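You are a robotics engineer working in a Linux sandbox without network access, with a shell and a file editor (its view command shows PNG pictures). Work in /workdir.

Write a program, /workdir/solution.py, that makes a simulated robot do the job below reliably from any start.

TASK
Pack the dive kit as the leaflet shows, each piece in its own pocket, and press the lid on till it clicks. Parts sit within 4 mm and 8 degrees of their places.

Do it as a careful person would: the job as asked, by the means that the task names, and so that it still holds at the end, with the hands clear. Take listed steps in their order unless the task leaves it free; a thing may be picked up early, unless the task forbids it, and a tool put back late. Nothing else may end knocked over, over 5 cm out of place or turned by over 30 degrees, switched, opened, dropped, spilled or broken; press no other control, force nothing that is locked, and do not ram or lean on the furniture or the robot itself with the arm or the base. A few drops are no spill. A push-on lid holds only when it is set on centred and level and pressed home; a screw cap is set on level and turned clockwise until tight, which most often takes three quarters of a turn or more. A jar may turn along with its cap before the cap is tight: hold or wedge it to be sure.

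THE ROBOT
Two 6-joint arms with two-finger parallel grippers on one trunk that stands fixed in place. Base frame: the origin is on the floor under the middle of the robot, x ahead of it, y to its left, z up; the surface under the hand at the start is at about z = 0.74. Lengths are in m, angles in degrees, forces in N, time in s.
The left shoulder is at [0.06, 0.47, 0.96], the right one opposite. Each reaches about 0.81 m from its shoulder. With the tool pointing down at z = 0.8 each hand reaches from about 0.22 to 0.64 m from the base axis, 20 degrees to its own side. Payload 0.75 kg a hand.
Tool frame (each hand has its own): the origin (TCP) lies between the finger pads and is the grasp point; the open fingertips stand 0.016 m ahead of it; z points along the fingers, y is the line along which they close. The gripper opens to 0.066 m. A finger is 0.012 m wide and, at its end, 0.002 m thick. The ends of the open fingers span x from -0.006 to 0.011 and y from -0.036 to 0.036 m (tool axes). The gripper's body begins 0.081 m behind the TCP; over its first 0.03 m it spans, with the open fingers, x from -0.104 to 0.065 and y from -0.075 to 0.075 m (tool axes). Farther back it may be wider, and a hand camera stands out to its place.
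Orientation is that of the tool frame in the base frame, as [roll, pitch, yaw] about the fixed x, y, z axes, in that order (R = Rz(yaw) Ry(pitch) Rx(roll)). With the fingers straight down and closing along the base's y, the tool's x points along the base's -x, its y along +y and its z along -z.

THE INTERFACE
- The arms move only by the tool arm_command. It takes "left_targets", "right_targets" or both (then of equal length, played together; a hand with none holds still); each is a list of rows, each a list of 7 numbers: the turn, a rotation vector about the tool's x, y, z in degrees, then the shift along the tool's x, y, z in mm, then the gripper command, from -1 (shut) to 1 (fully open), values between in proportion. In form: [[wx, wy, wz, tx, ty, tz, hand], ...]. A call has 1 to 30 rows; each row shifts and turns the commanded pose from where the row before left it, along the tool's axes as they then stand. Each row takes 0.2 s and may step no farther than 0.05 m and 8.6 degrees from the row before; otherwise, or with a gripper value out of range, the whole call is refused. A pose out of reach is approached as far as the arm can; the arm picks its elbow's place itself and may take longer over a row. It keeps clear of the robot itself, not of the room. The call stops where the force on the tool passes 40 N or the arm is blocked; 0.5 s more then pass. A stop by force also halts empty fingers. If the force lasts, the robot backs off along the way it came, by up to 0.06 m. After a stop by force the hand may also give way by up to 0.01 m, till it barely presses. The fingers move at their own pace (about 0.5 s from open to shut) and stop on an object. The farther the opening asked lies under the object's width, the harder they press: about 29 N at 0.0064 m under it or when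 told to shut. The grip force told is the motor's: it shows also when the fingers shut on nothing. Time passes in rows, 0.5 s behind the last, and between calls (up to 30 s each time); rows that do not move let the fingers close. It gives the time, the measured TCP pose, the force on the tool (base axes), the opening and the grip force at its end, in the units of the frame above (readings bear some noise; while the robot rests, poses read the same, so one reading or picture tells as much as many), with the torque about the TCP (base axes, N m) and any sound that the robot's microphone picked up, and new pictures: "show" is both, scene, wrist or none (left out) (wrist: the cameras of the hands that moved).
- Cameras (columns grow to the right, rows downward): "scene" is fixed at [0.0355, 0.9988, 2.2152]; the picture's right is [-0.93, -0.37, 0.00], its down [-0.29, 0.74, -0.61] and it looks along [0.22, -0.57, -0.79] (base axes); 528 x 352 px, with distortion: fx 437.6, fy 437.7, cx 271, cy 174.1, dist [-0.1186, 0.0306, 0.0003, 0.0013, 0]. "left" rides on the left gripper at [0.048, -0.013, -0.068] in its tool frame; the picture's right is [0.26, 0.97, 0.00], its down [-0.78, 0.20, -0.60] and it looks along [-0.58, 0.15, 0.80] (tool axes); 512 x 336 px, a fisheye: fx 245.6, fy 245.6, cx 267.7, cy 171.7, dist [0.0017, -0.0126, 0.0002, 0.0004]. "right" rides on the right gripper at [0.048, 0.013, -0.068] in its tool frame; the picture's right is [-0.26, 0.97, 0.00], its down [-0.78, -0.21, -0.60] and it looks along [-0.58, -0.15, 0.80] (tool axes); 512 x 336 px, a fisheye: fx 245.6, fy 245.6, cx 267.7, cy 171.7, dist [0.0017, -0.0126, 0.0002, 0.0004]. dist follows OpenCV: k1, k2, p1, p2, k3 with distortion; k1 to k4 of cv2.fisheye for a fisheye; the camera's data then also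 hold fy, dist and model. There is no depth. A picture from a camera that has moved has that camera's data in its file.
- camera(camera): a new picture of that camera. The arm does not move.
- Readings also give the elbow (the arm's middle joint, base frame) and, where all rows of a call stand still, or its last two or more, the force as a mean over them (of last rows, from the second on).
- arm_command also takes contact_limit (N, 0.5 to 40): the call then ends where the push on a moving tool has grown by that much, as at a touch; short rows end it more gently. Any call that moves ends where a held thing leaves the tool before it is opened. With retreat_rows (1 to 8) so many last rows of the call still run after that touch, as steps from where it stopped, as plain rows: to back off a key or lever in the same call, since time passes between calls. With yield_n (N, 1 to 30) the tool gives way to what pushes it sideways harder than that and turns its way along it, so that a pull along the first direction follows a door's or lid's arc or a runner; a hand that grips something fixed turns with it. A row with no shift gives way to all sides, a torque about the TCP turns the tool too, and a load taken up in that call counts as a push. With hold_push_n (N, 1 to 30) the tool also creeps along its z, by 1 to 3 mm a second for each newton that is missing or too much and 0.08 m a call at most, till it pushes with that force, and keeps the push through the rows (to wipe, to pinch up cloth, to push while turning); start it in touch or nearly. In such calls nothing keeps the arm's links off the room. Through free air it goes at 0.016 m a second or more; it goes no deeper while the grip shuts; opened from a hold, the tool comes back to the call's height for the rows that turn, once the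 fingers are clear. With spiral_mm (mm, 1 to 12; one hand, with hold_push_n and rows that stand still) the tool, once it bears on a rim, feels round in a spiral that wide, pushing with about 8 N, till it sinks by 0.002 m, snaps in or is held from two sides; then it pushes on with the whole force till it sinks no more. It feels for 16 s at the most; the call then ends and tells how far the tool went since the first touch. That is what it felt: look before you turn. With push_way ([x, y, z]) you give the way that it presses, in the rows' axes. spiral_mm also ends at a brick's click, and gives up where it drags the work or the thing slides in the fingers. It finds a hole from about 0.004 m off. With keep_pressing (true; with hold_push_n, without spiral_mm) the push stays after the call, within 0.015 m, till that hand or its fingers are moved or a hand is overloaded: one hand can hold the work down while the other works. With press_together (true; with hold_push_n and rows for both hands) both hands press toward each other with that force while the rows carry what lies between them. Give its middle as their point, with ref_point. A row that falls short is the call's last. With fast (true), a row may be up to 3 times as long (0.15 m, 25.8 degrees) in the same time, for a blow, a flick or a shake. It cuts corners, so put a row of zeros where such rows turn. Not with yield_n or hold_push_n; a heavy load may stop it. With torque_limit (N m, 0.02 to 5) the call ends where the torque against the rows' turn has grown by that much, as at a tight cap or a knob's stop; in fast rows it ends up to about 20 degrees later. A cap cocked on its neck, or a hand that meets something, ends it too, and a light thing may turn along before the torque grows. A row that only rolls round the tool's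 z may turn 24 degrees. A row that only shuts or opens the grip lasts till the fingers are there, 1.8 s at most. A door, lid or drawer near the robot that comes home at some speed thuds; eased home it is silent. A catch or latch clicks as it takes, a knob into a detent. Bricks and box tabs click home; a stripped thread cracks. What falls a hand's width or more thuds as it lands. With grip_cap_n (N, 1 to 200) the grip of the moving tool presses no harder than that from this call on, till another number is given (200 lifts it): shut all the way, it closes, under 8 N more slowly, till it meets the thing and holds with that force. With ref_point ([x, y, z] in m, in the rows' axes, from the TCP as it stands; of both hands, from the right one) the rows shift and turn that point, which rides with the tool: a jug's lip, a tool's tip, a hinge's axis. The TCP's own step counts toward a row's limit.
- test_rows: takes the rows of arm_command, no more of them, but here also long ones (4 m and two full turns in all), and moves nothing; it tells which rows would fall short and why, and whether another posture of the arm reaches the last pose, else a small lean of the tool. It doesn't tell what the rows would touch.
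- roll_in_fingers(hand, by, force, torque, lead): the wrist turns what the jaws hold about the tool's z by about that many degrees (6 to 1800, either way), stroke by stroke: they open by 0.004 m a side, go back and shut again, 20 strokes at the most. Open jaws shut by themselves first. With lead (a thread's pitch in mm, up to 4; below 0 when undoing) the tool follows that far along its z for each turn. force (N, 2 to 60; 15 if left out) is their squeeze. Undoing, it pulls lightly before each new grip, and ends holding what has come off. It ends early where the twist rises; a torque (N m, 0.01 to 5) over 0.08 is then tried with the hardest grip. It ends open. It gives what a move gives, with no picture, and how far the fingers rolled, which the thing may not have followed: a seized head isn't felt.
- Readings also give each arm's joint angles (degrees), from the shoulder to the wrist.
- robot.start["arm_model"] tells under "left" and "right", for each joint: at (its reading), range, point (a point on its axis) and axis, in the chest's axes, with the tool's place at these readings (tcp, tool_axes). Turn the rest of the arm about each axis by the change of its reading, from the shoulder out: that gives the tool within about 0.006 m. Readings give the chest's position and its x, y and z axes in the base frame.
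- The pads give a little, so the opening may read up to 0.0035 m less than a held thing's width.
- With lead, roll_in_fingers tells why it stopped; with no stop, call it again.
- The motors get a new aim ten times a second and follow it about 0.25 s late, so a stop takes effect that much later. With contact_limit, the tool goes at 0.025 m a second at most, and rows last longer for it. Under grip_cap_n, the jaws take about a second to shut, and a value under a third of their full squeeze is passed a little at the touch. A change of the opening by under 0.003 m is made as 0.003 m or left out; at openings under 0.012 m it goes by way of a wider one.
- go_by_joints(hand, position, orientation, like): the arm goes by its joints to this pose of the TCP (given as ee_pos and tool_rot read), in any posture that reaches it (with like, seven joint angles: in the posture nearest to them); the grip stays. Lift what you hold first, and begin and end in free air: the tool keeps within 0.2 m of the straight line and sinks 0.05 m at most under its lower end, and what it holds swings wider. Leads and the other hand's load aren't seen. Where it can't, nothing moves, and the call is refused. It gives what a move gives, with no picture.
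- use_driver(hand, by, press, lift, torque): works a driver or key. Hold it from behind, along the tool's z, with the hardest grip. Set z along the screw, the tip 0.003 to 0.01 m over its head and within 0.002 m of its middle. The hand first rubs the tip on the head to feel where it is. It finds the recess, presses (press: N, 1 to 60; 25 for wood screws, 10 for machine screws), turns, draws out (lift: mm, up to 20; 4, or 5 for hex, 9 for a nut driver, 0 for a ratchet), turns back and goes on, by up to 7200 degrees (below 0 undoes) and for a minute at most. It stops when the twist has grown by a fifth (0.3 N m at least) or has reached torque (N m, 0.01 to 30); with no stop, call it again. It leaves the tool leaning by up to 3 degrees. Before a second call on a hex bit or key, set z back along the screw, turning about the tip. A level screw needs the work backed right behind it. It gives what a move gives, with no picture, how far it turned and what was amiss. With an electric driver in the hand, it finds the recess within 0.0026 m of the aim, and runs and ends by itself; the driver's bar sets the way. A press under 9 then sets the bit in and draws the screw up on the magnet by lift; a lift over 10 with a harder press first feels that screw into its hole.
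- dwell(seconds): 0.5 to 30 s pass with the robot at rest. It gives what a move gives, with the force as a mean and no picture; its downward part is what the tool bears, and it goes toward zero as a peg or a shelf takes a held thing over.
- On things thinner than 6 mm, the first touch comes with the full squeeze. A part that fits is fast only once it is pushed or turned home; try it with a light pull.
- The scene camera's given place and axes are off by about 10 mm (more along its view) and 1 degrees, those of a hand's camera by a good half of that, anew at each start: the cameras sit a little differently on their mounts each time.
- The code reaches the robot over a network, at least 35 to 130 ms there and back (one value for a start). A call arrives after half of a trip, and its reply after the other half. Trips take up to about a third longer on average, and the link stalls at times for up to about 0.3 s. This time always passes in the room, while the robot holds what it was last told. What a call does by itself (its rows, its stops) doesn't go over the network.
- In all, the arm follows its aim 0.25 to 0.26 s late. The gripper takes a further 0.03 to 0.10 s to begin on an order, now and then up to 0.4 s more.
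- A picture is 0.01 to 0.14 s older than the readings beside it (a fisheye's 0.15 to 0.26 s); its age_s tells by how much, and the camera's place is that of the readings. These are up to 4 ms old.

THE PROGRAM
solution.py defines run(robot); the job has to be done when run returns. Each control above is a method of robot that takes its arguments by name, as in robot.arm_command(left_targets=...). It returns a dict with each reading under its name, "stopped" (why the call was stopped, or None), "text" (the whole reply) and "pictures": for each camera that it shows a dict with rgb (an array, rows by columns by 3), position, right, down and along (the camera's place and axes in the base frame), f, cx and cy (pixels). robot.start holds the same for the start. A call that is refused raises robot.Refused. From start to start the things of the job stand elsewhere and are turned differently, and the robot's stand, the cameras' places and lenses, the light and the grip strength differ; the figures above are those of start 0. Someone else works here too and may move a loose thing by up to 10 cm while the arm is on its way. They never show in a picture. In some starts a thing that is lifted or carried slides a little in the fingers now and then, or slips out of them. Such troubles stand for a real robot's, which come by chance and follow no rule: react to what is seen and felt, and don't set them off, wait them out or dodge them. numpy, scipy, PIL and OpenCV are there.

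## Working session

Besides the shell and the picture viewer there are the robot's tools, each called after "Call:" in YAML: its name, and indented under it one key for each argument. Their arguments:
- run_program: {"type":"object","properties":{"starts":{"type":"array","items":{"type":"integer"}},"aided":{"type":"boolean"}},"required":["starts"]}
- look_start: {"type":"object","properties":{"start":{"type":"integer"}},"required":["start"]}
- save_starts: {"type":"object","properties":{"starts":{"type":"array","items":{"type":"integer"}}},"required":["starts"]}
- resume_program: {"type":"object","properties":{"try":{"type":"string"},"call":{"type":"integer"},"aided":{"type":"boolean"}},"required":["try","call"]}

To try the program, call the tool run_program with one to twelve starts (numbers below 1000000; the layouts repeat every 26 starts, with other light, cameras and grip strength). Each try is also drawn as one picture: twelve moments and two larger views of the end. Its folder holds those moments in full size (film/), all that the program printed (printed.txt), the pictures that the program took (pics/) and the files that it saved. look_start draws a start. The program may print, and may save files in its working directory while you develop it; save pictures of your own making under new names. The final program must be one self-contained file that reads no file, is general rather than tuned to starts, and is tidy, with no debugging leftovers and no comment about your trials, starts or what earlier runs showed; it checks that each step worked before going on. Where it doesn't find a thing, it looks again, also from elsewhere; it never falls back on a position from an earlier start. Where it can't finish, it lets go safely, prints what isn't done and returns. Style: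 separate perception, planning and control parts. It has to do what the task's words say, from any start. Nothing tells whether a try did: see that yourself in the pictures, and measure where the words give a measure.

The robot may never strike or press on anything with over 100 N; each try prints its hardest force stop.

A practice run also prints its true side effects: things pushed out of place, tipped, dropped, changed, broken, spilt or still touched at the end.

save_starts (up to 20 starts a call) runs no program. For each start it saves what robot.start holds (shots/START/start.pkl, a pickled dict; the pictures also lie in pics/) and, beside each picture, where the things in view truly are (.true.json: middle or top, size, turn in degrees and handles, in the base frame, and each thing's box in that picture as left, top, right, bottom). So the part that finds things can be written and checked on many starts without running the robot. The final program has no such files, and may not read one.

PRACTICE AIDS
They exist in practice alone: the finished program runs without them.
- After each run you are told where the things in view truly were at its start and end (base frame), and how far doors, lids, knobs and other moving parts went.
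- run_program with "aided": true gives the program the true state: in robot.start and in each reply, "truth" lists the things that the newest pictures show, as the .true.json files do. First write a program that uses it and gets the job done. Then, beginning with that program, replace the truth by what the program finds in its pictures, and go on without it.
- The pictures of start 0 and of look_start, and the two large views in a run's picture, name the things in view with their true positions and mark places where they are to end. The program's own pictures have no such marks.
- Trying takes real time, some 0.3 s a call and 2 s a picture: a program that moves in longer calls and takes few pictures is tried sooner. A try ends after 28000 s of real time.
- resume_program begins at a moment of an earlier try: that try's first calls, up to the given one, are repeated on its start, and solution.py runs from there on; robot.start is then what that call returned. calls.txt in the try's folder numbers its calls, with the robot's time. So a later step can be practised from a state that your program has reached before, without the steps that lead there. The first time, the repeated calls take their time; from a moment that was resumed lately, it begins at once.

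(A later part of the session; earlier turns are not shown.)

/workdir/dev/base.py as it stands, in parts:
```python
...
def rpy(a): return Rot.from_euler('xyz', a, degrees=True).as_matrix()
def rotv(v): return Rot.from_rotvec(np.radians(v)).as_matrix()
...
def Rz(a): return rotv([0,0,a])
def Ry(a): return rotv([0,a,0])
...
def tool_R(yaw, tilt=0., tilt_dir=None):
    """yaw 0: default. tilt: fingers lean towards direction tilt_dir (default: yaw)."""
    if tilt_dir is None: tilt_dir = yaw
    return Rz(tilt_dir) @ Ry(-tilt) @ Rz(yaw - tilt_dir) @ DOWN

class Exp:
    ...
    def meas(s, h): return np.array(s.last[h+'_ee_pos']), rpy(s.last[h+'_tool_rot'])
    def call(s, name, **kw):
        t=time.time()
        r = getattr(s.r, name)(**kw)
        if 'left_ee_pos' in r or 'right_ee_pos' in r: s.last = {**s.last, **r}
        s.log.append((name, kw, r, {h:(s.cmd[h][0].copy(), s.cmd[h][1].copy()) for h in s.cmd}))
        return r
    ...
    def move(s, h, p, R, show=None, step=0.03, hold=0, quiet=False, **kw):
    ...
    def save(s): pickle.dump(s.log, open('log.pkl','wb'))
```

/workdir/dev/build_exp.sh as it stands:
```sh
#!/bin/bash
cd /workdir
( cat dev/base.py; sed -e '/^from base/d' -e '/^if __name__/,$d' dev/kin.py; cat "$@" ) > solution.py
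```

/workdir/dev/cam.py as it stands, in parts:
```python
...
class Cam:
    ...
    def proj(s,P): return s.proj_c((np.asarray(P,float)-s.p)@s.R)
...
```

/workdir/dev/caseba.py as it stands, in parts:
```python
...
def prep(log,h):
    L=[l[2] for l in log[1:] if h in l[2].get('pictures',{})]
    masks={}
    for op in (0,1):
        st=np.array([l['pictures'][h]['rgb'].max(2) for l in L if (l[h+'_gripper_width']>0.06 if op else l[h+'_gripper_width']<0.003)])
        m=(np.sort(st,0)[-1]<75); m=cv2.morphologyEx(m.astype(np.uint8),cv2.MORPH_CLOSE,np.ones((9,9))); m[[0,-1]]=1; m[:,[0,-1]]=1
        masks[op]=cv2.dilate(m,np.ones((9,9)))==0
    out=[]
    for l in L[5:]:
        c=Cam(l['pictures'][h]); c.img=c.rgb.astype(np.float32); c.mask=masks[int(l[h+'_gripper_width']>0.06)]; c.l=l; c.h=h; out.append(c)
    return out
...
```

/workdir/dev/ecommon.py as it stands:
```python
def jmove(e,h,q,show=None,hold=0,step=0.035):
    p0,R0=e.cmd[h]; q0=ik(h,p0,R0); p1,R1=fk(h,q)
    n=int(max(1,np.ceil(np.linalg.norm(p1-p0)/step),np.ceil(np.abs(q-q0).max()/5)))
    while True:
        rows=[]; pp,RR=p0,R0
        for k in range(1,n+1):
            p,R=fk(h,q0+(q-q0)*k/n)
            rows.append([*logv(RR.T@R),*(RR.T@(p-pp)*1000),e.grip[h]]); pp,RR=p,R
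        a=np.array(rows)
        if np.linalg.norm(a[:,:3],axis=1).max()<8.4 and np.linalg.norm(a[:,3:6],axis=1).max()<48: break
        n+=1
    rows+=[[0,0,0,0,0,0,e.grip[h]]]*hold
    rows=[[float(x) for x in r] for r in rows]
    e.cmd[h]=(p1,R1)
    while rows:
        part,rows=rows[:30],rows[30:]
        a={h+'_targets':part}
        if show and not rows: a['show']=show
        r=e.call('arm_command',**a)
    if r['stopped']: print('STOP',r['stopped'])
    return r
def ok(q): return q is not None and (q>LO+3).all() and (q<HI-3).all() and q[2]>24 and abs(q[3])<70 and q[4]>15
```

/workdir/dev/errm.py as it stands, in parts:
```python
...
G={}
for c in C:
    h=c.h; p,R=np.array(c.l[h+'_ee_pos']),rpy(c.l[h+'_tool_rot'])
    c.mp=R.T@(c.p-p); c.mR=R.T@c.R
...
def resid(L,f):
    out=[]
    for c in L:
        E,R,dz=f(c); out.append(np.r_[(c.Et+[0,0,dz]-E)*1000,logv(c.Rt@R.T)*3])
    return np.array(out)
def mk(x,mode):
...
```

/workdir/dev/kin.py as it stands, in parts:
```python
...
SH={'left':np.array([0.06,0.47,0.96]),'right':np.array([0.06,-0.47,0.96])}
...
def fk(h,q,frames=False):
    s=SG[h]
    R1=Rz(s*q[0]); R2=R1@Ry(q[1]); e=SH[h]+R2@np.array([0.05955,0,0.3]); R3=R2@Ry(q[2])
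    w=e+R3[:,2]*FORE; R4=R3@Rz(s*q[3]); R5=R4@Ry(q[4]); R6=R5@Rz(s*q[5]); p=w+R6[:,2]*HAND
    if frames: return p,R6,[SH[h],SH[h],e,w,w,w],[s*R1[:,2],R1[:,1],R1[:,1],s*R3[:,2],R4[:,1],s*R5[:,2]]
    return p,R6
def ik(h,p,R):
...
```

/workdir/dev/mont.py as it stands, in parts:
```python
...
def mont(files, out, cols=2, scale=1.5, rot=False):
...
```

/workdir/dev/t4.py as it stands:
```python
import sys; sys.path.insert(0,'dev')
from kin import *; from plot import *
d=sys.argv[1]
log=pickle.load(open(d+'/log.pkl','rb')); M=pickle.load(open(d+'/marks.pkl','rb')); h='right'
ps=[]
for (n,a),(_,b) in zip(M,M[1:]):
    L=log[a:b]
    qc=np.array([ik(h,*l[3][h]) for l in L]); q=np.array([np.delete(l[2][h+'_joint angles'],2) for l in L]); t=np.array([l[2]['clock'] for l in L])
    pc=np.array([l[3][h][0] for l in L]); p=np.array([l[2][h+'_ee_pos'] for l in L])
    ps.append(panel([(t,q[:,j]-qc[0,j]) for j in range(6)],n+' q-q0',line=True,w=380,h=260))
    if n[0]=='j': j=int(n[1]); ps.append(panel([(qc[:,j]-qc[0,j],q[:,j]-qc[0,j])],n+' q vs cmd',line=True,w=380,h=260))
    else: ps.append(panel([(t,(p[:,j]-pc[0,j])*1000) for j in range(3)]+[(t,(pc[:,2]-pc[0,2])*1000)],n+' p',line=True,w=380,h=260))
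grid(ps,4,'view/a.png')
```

View /workdir/view/a.png

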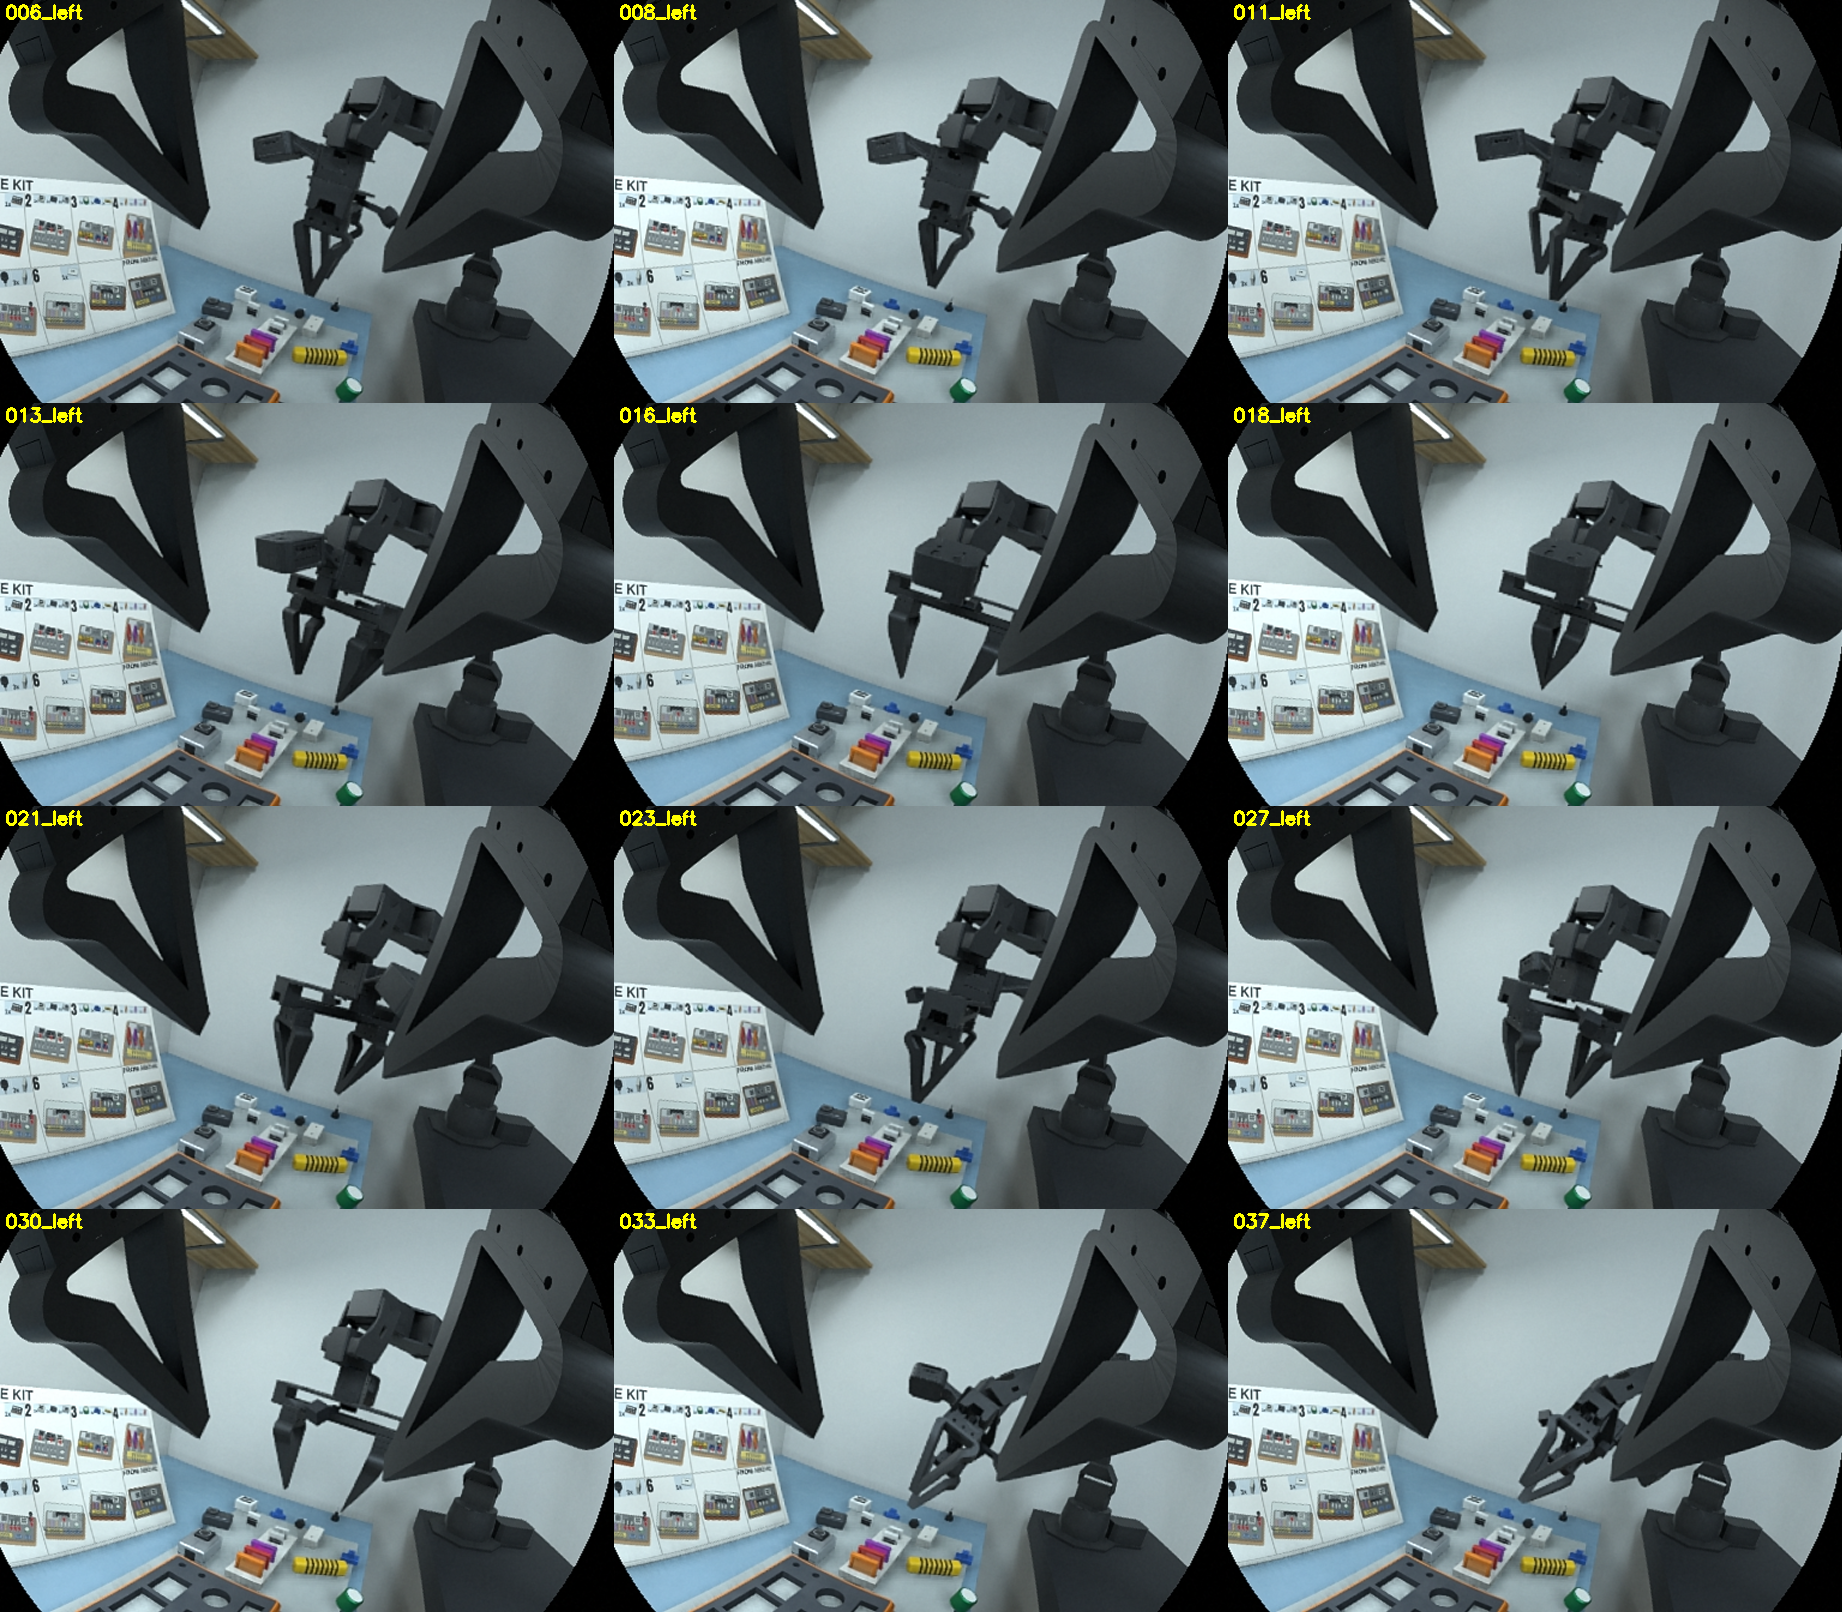

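```bash
cd /workdir; cat > dev/carve.py <<'EOF'
import sys; sys.path.insert(0,'dev')
from errm import *
X={}
for h in ('left','right'):
    L=G[0,h]; pri=np.r_[[3]*6,[4]*3,[.5]*3,1e-3,[1e-3]*6,[1]*3,[5]*3]; x0=np.zeros(25); x0[12]=8
    r=least_squares(lambda x:np.r_[resid(L,mk(x,2)).ravel(),(x-x0)/pri*0.3],x0); X[h]=r.x; print(r.x)
def tool(h,l):
    x=X[h]; q=ik(h,l[h+'_ee_pos'],rpy(l[h+'_tool_rot']))+x[:6]; p,R=fk(h,q); B=rotv(x[19:22]); return SH[h]+B@(p-SH[h])+x[22:25]/1000,B@R
log=pickle.load(open('runs/007_start0/log.pkl','rb')); c0=G[0,'left'][0]
k=0.0015
gx,gy,gz=np.arange(-0.13,0.09,k),np.arange(-0.09,0.09,k),np.arange(-0.23,0.03,k)
V=np.stack(np.meshgrid(gx,gy,gz,indexing='ij'),-1).astype(np.float32); keep=np.zeros(V.shape[:3]); ims=[]
for i,l in enumerate(log):
    if l[0]!='camera': continue
    st=log[i-1][2]; c=Cam(l[2]['pictures']['left']); p,R=tool('left',st); x=X['left']
    c.p=p+R@(c0.mp0+x[6:9]/1000); c.R=R@c0.mR0@rotv(x[9:12]); p,R=tool('right',st)
    if st['right_gripper_width']<0.01: continue
    uv=c.proj(V.reshape(-1,3)@R.T+p).reshape(V.shape[0],-1,2).astype(np.float32)
    g=cv2.remap(c.rgb.max(2),uv[...,0],uv[...,1],cv2.INTER_LINEAR).reshape(keep.shape); keep+=g>112
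for ax,(a,b) in ((1,(gx,gz)),(0,(gy,gz)),(2,(gx,gy))):
    m=(keep<1).sum(ax).T; im=cv2.cvtColor(np.where(m>0,np.clip(170-m*3,0,255),255).astype(np.uint8),cv2.COLOR_GRAY2BGR); im=cv2.resize(im,None,fx=4,fy=4,interpolation=0)
    for v in np.arange(-0.24,0.1,0.02):
        u=int((v-a[0])/k*4+2); cv2.line(im,(u,0),(u,2000),(255,150,150)); cv2.putText(im,'%d'%round(v*1000),(u+1,10),0,0.35,(0,0,255))
        u=int((v-b[0])/k*4+2); cv2.line(im,(0,u),(2000,u),(255,150,150)); cv2.putText(im,'%d'%round(v*1000),(0,u-1),0,0.35,(0,0,255))
    ims.append(im)
mont(ims,'view/a.png',3,1)
EOF
python3 dev/carve.py
```

```text
121
left [ 47.58 -12.62 -68.27] [[0.2559, -0.7757, -0.5769], [0.9667, 0.2055, 0.1525], [0.0003, -0.5967, 0.8024]] [0.22 0.17 0.15]
right [ 48.11  12.73 -68.34] [[-0.2566, -0.7759, -0.5763], [0.9665, -0.206, -0.1531], [0.0001, -0.5963, 0.8028]] [0.62 0.76 0.2 ]
[-0.03 -0.03  0.2  -0.26 -2.11  2.77  2.95 -1.3  -6.5  -0.23  0.36  0.18  8.    0.    0.    0.   -0.    0.    0.    0.17 -0.2   0.   -7.18 -1.26 -0.85]
[ 1.04  0.01  0.03 -3.89 -2.71  1.89 -0.32  2.25 -6.06  0.07  0.29  0.24  8.    0.    0.    0.   -0.   -0.    0.   -0.23 -0.17  0.12 -7.89  4.56 -1.26]
```

View /workdir/view/a.png

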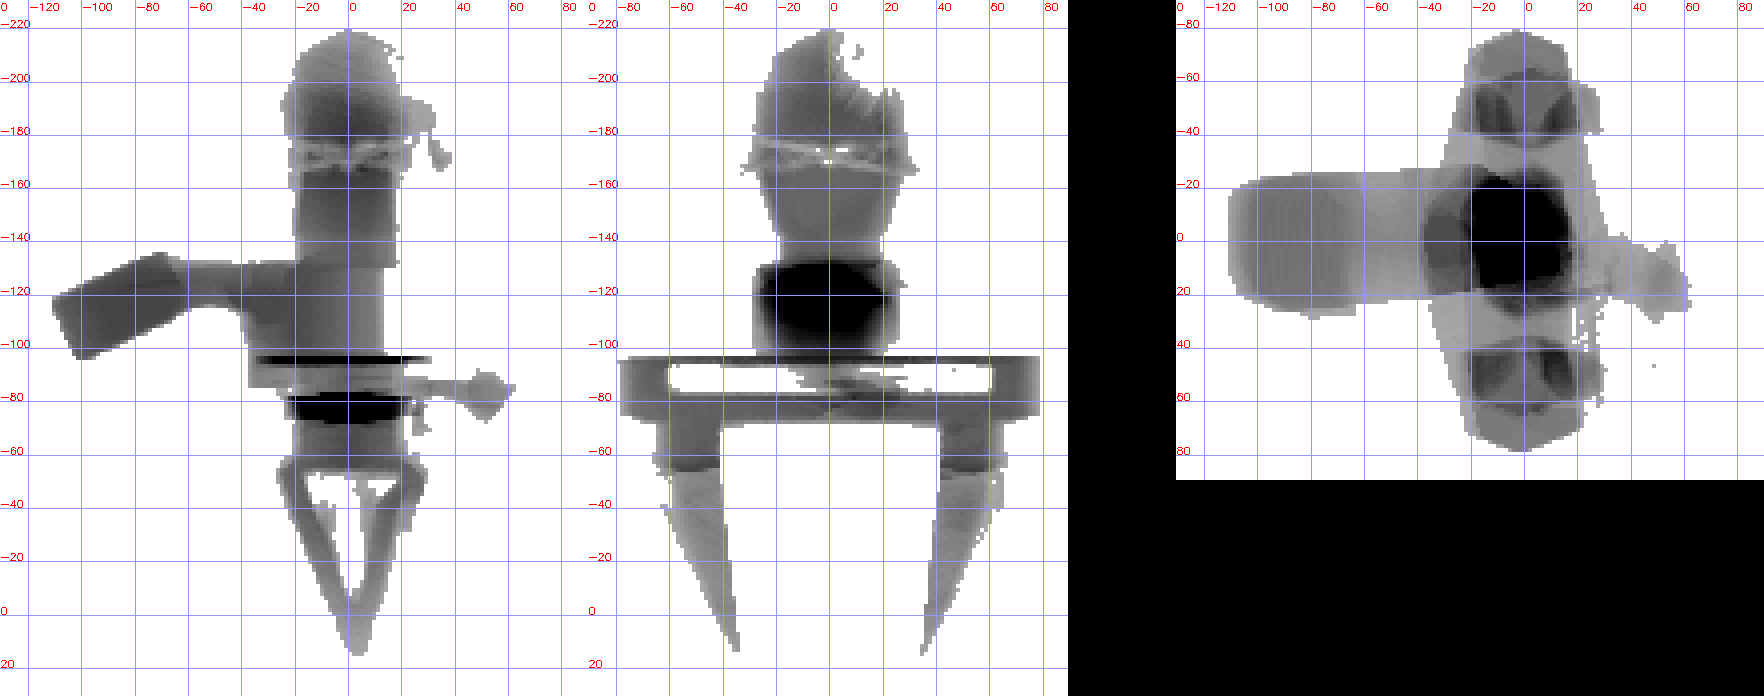

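```bash
cd /workdir
cat > dev/e5.py <<'EOF'
def run(robot):
    e = Exp(robot); h='right'; marks=[]
    try:
        e.move('left',[0.35,0.40,1.0],tool_R(0))
        P=np.array([0.5,-0.15,0.88]); R=tool_R(20,10)
        e.move(h,P,R); q=ik(h,P,R); e.call('dwell',seconds=20)
        tri=np.r_[np.linspace(0,1,11),np.linspace(1,-1,21),np.linspace(-1,0,11)]
        marks.append(('rad',len(e.log)))
        for d in tri: e.move(h,P+np.array([.81,.59,0])*d*0.003,R,quiet=True)
        marks.append(('tan',len(e.log)))
        for d in tri: e.move(h,P+np.array([-.59,.81,0])*d*0.003,R,quiet=True)
        marks.append(('yaw',len(e.log)))
        for d in tri: e.move(h,P,R@Rz(d),quiet=True)
        marks.append(('pitch',len(e.log)))
        for d in tri: e.move(h,P,R@Ry(d),quiet=True)
        marks.append(('end',len(e.log)))
        for el in (50,40,32,26,22,18,15,13,20,30):
            qq=np.array([10,78-11.2-(el-11.2)/2+8,el,0,50,10.]); qq[1]=min(qq[1],68); r=jmove(e,h,qq); print(qq,np.round(np.delete(r[h+'_joint angles'],2)-qq,1),r[h+'_ee_pos'],r['stopped'], r['text'][-150:] if el==13 else '')
        e.grip[h]=-1
        P=np.array([0.37,-0.08,0.80]); R=tool_R(40,0)
        e.move(h,P+[0,0,0.08],R); e.move(h,P,R)
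        for cl in (3,6):
            r=e.move(h,P-[0,0,0.06],R,contact_limit=cl,step=0.003); print(r['text'].split('left_ee')[0],r['text'][-300:])
            for k in range(8):
                r=e.call('arm_command',right_targets=[[0,0,0,0,0,3 if k in (2,3,4,5) else 0,-1]]); print(r['right_ee_pos'],r['right_contact_force'],r['right_joint angles'],r['stopped'])
            r=e.call('arm_command',right_targets=[[0,0,0,0,0,-20,-1]]*3); print('up60',r['right_ee_pos'],r['right_contact_force'],r['stopped'])
            e.cmd[h]=e.meas(h)
    finally:
        pickle.dump(marks,open('marks.pkl','wb'))
        e.save()
EOF
dev/build_exp.sh dev/ecommon.py dev/e5.py
```

```text
(no output)
```

Call:
run_program:
  starts: [0]
  aided: true

```text
start 0: the program ran to its end; ended at 204 s after 207 calls; force stops 0; side effects: none; picture: runs/008_start0/film.png
truly, at the start (base frame, m): silver housing middle [0.61, -0.19, 0.768], turned -85.0 degrees; kit camera middle [0.65, -0.32, 0.763], turned 18.0 degrees; twin charger middle [0.64, -0.449, 0.762], turned 1.0 degrees; yellow float middle [0.389, -0.279, 0.762], turned -156.0 degrees; green dive light middle [0.315, -0.2, 0.76], turned -167.0 degrees; blue buckle middle [0.337, -0.359, 0.761], turned -178.0 degrees; blue buckle middle [0.553, -0.474, 0.758], turned 36.0 degrees; red filter middle [0.5, -0.21, 0.774], turned 0.0 degrees; purple filter middle [0.5, -0.24, 0.774], turned 0.0 degrees; orange filter middle [0.5, -0.18, 0.774], turned 0.0 degrees; white battery middle [0.583, -0.376, 0.765], turned -4.0 degrees; white battery middle [0.5, -0.315, 0.769], turned 0.0 degrees; white battery middle [0.5, -0.345, 0.769], turned 0.0 degrees; black knob screw middle [0.411, -0.587, 0.762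], turned 22.0 degrees; black knob screw middle [0.482, -0.464, 0.761], turned 173.0 degrees; clear case lid middle [0.475, 0.325, 0.779], turned 1.0 degrees
truly, at the end (base frame, m): silver housing middle [0.61, -0.19, 0.768], turned -85.0 degrees; kit camera middle [0.65, -0.32, 0.763], turned 18.0 degrees; twin charger middle [0.64, -0.449, 0.762], turned 1.0 degrees; yellow float middle [0.389, -0.279, 0.762], turned -156.0 degrees; green dive light middle [0.315, -0.2, 0.76], turned -167.0 degrees; blue buckle middle [0.337, -0.359, 0.761], turned -178.0 degrees; blue buckle middle [0.553, -0.474, 0.758], turned 36.0 degrees; red filter middle [0.5, -0.21, 0.774], turned 0.0 degrees; purple filter middle [0.5, -0.24, 0.774], turned 0.0 degrees; orange filter middle [0.5, -0.18, 0.774], turned 0.0 degrees; white battery middle [0.583, -0.376, 0.765], turned -4.0 degrees; white battery middle [0.5, -0.315, 0.769], turned 0.0 degrees; white battery middle [0.5, -0.345, 0.769], turned 0.0 degrees; black knob screw middle [0.411, -0.587, 0.762], turned 22.0 degrees; black knob screw middle [0.482, -0.464, 0.761], turned 173.0 degrees; clear case lid middle [0.475, 0.325, 0.779], turned 1.0 degrees
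 tool got
clock: 187.2
 t the tool's z of: [160.0, -180.0]
chest position: [-0.0002, 0.0, 0.9601]
chest axes: [[1.0, 0.0, 0.0], [0.0, 1.0, 0.0], [0.0, 0.0, 1.0]]
stopped in row 15 (right hand): the force on the tool changed by as much as was asked; the commanded pose now lies on the row's line, as far along as the tool got
[0.3725, -0.0809, 0.766] [-0.9, 0.6, -1.5] [51.5, 44.1, 0.0, 80.1, -0.8, 56.0, 12.1] None
[0.3725, -0.081, 0.7661] [-2.1, 0.1, -1.7] [51.5, 44.1, 0.0, 80.1, -0.8, 56.0, 12.1] None
[0.3725, -0.081, 0.7661] [2.1, 2.8, 1.1] [51.5, 44.0, 0.0, 80.1, -0.8, 56.0, 12.1] None
[0.3732, -0.0805, 0.766] [2.2, 2.5, 2.2] [51.5, 44.0, 0.0, 80.1, -0.8, 55.8, 12.1] None
[0.3733, -0.0804, 0.7659] [1.9, 1.7, 8.0] [51.5, 44.0, 0.0, 80.2, -0.8, 55.7, 12.1] None
[0.3734, -0.0804, 0.7658] [3.0, 4.7, 12.7] [51.5, 44.0, 0.0, 80.2, -0.8, 55.6, 12.1] None
[0.3734, -0.0804, 0.7658] [3.1, 3.8, 13.1] [51.5, 44.0, 0.0, 80.3, -0.8, 55.6, 12.1] None
[0.3734, -0.0804, 0.7658] [2.9, 3.5, 13.5] [51.5, 44.0, 0.0, 80.3, -0.8, 55.5, 12.1] None
up60 [0.3689, -0.0868, 0.7982] [-1.1, -1.6, -6.2] None
right cmd [ 0.37 -0.08  0.74] err mm [ 0.4 -4.5 59.3] deg [-1.5  0.2 -0.3] F [-2.0, -3.3, -1.0] q [51.5, 40.5, 0.0, 79.6, -0.9, 61.3, 12.1] t 196.7 stopped in row 6 (right hand): the force on the tool changed by as much as was asked; the commanded pose now lies on the row's line, as far along as the tool got
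clock: 196.7
 ut the tool's z of: [160.0, -180.0]
chest position: [-0.0002, 0.0, 0.9601]
chest axes: [[1.0, 0.0, 0.0], [0.0, 1.0, 0.0], [0.0, 0.0, 1.0]]
stopped in row 6 (right hand): the force on the tool changed by as much as was asked; the commanded pose now lies on the row's line, as far along as the tool got
[0.3704, -0.0846, 0.7993] [-1.1, -0.9, 0.3] [51.5, 40.5, 0.0, 79.6, -0.9, 61.3, 12.1] None
[0.3704, -0.0846, 0.7993] [-1.6, -2.0, -0.4] [51.5, 40.5, 0.0, 79.6, -0.9, 61.3, 12.1] None
[0.3704, -0.0845, 0.7993] [-1.0, 1.5, 1.4] [51.5, 40.5, 0.0, 79.6, -0.9, 61.3, 12.1] None
[0.3712, -0.0839, 0.7991] [-1.4, -2.7, 3.2] [51.5, 40.5, 0.0, 79.6, -0.9, 61.0, 12.1] None
[0.3719, -0.0828, 0.7979] [1.5, 1.3, 4.5] [51.5, 40.6, 0.0, 79.6, -0.9, 60.4, 12.1] None
[0.3716, -0.0828, 0.7951] [-0.6, -0.3, 5.0] [51.5, 41.0, 0.0, 79.7, -0.9, 60.2, 12.1] None
[0.3716, -0.0829, 0.7949] [-0.8, -1.2, 3.5] [51.5, 41.0, 0.0, 79.7, -0.9, 60.2, 12.1] None
[0.3715, -0.083, 0.7946] [-0.9, -0.8, 4.1] [51.5, 41.0, 0.0, 79.7, -0.9, 60.2, 12.1] None
up60 [0.3681, -0.0887, 0.8309] [-0.6, -1.0, -6.4] None
```

```bash
cd /workdir; P=$(ls -d runs/008*); cut -c1-220 $P/printed.txt | grep -v '^chest\|^right_\|^left_' | head -32; python3 dev/t4.py $P
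```

```text
left cmd [0.35 0.4  1.  ] err mm [ 3.5 -2.7 -2.3] deg [-0.4  0.6  0. ] F [10.5, -2.9, 1.3] q [13.6, -9.0, 0.0, 112.1, 0.6, 77.3, 13.4] t 3.0 None
right cmd [ 0.5  -0.15  0.88] err mm [-2.2 -3.2  0.7] deg [-0.3  0.2 -0.6] F [-11.0, -9.5, 0.6] q [37.0, 35.5, 0.0, 72.3, -3.5, 63.1, 18.9] t 5.4 None
[10.  55.4 50.   0.  50.  10. ] [-0.1 -0.4  0.1  0.4  0.9 -0.4] [0.701, -0.3573, 0.8228] None 
[10.  60.4 40.   0.  50.  10. ] [-0.1 -0.1 -0.3  0.2  1.   0. ] [0.732, -0.3523, 0.8295] None 
[10.  64.4 32.   0.  50.  10. ] [-0.1 -0.8  1.3  0.1  0.2  0.2] [0.7512, -0.3492, 0.8363] None 
[10.  67.4 26.   0.  50.  10. ] [-0.1 -0.2  0.2  0.1  0.5  0. ] [0.7661, -0.3462, 0.8428] None 
[10. 68. 22.  0. 50. 10.] [ 0.1  0.9 -2.3 -0.1  1.   0.4] [0.7793, -0.3419, 0.867] None 
[10. 68. 18.  0. 50. 10.] [ 0.1  2.2 -3.   0.   1.9  0.3] [0.7858, -0.3404, 0.8838] None 
[10. 68. 15.  0. 50. 10.] [ 0.1  1.3  1.1  0.2 -0.3  0.4] [0.7902, -0.3396, 0.893] None 
[10. 68. 13.  0. 50. 10.] [ 0.1  0.2  2.7  0.3 -1.1  0.3] [0.7937, -0.3389, 0.9116] None w a turn about the tool's z of: [160.0, -180.0]
[10. 68. 20.  0. 50. 10.] [ 0.1 -0.8  1.   0.2 -0.7  0.1] [0.7831, -0.3411, 0.884] None 
[10.  65.4 30.   0.  50.  10. ] [ 0.  -0.4  0.6  0.2 -0.1  0. ] [0.7574, -0.3461, 0.8383] None 
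right cmd [ 0.37 -0.08  0.88] err mm [  2.2  -7.3 -11.7] deg [-1.2 -0.1 -0.3] F [-5.3, -5.1, -3.6] q [51.1, 33.9, 0.0, 77.1, -0.9, 69.9, 11.7] t 182.4 None
right cmd [ 0.37 -0.08  0.8 ] err mm [4.4 1.3 7.4] deg [ 0.1 -1.  -0.2] F [1.6, 2.8, 4.4] q [51.5, 39.7, 0.0, 79.4, -0.8, 60.3, 12.1] t 183.6 None
right cmd [ 0.37 -0.08  0.74] err mm [ 3.   0.1 26. ] deg [-0.3 -0.6 -0.2] F [-2.8, -2.8, -0.6] q [51.5, 44.1, 0.0, 80.1, -0.8, 55.7, 12.1] t 187.2 stopped in row 15 (right hand): the force on the tool changed by as much
clock: 187.2
 t the tool's z of: [160.0, -180.0]
stopped in row 15 (right hand): the force on the tool changed by as much as was asked; the commanded pose now lies on the row's line, as far along as the tool got
[0.3725, -0.0809, 0.766] [-0.9, 0.6, -1.5] [51.5, 44.1, 0.0, 80.1, -0.8, 56.0, 12.1] None
[0.3725, -0.081, 0.7661] [-2.1, 0.1, -1.7] [51.5, 44.1, 0.0, 80.1, -0.8, 56.0, 12.1] None
[0.3725, -0.081, 0.7661] [2.1, 2.8, 1.1] [51.5, 44.0, 0.0, 80.1, -0.8, 56.0, 12.1] None
[0.3732, -0.0805, 0.766] [2.2, 2.5, 2.2] [51.5, 44.0, 0.0, 80.1, -0.8, 55.8, 12.1] None
[0.3733, -0.0804, 0.7659] [1.9, 1.7, 8.0] [51.5, 44.0, 0.0, 80.2, -0.8, 55.7, 12.1] None
[0.3734, -0.0804, 0.7658] [3.0, 4.7, 12.7] [51.5, 44.0, 0.0, 80.2, -0.8, 55.6, 12.1] None
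[0.3734, -0.0804, 0.7658] [3.1, 3.8, 13.1] [51.5, 44.0, 0.0, 80.3, -0.8, 55.6, 12.1] None
[0.3734, -0.0804, 0.7658] [2.9, 3.5, 13.5] [51.5, 44.0, 0.0, 80.3, -0.8, 55.5, 12.1] None
up60 [0.3689, -0.0868, 0.7982] [-1.1, -1.6, -6.2] None
right cmd [ 0.37 -0.08  0.74] err mm [ 0.4 -4.5 59.3] deg [-1.5  0.2 -0.3] F [-2.0, -3.3, -1.0] q [51.5, 40.5, 0.0, 79.6, -0.9, 61.3, 12.1] t 196.7 stopped in row 6 (right hand): the force on the tool changed by as much 
clock: 196.7
 ut the tool's z of: [160.0, -180.0]
stopped in row 6 (right hand): the force on the tool changed by as much as was asked; the commanded pose now lies on the row's line, as far along as the tool got
[0.3704, -0.0846, 0.7993] [-1.1, -0.9, 0.3] [51.5, 40.5, 0.0, 79.6, -0.9, 61.3, 12.1] None
```

View /workdir/view/a.png

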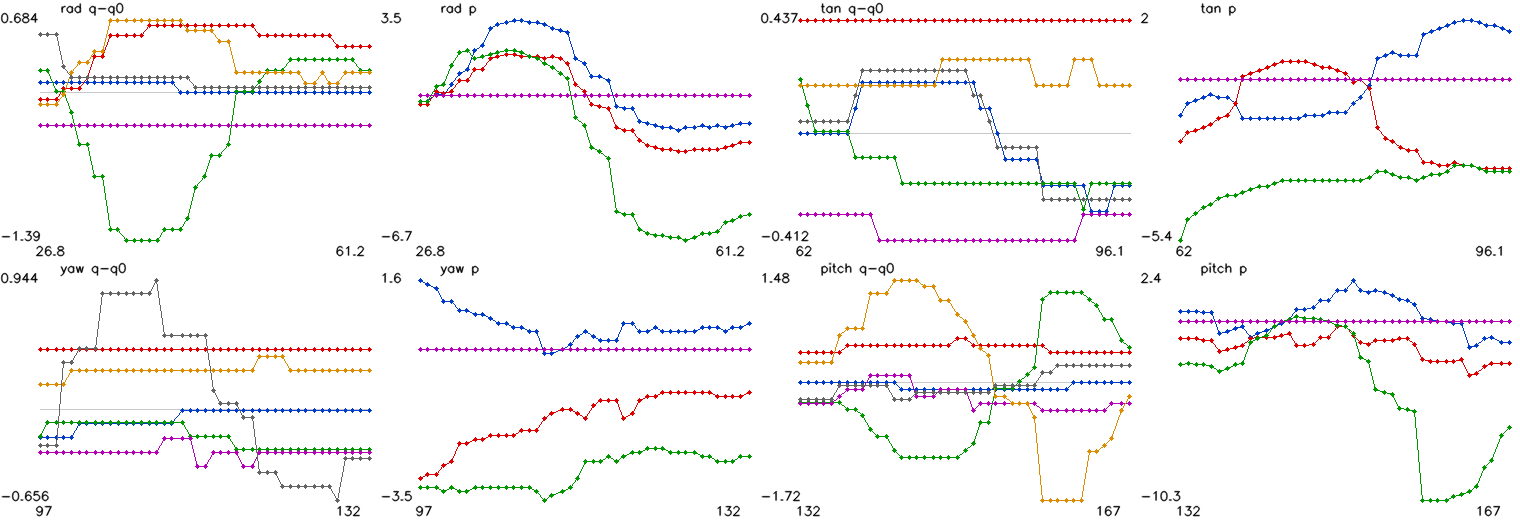

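```bash
cd /workdir && ls && ls dev runs
```

```text
alltrue.txt
dev
pics
runs
shots
solution.py
start0
view
dev:
C.pkl
C2.pkl
base.py
build_exp.sh
cam.py
carve.py
caseba.py
caseba2.py
e1.py
e2.py
e3.py
e4.py
e5.py
ecommon.py
errm.py
fing0.py
fric.pkl
kin.py
mont.py
plot.py
t1.py
t2.py
t3.py
t4.py

runs:
003_start2
004_start0
005_start0
005_start4
005_start9
006_start0
007_start0
008_start0
```

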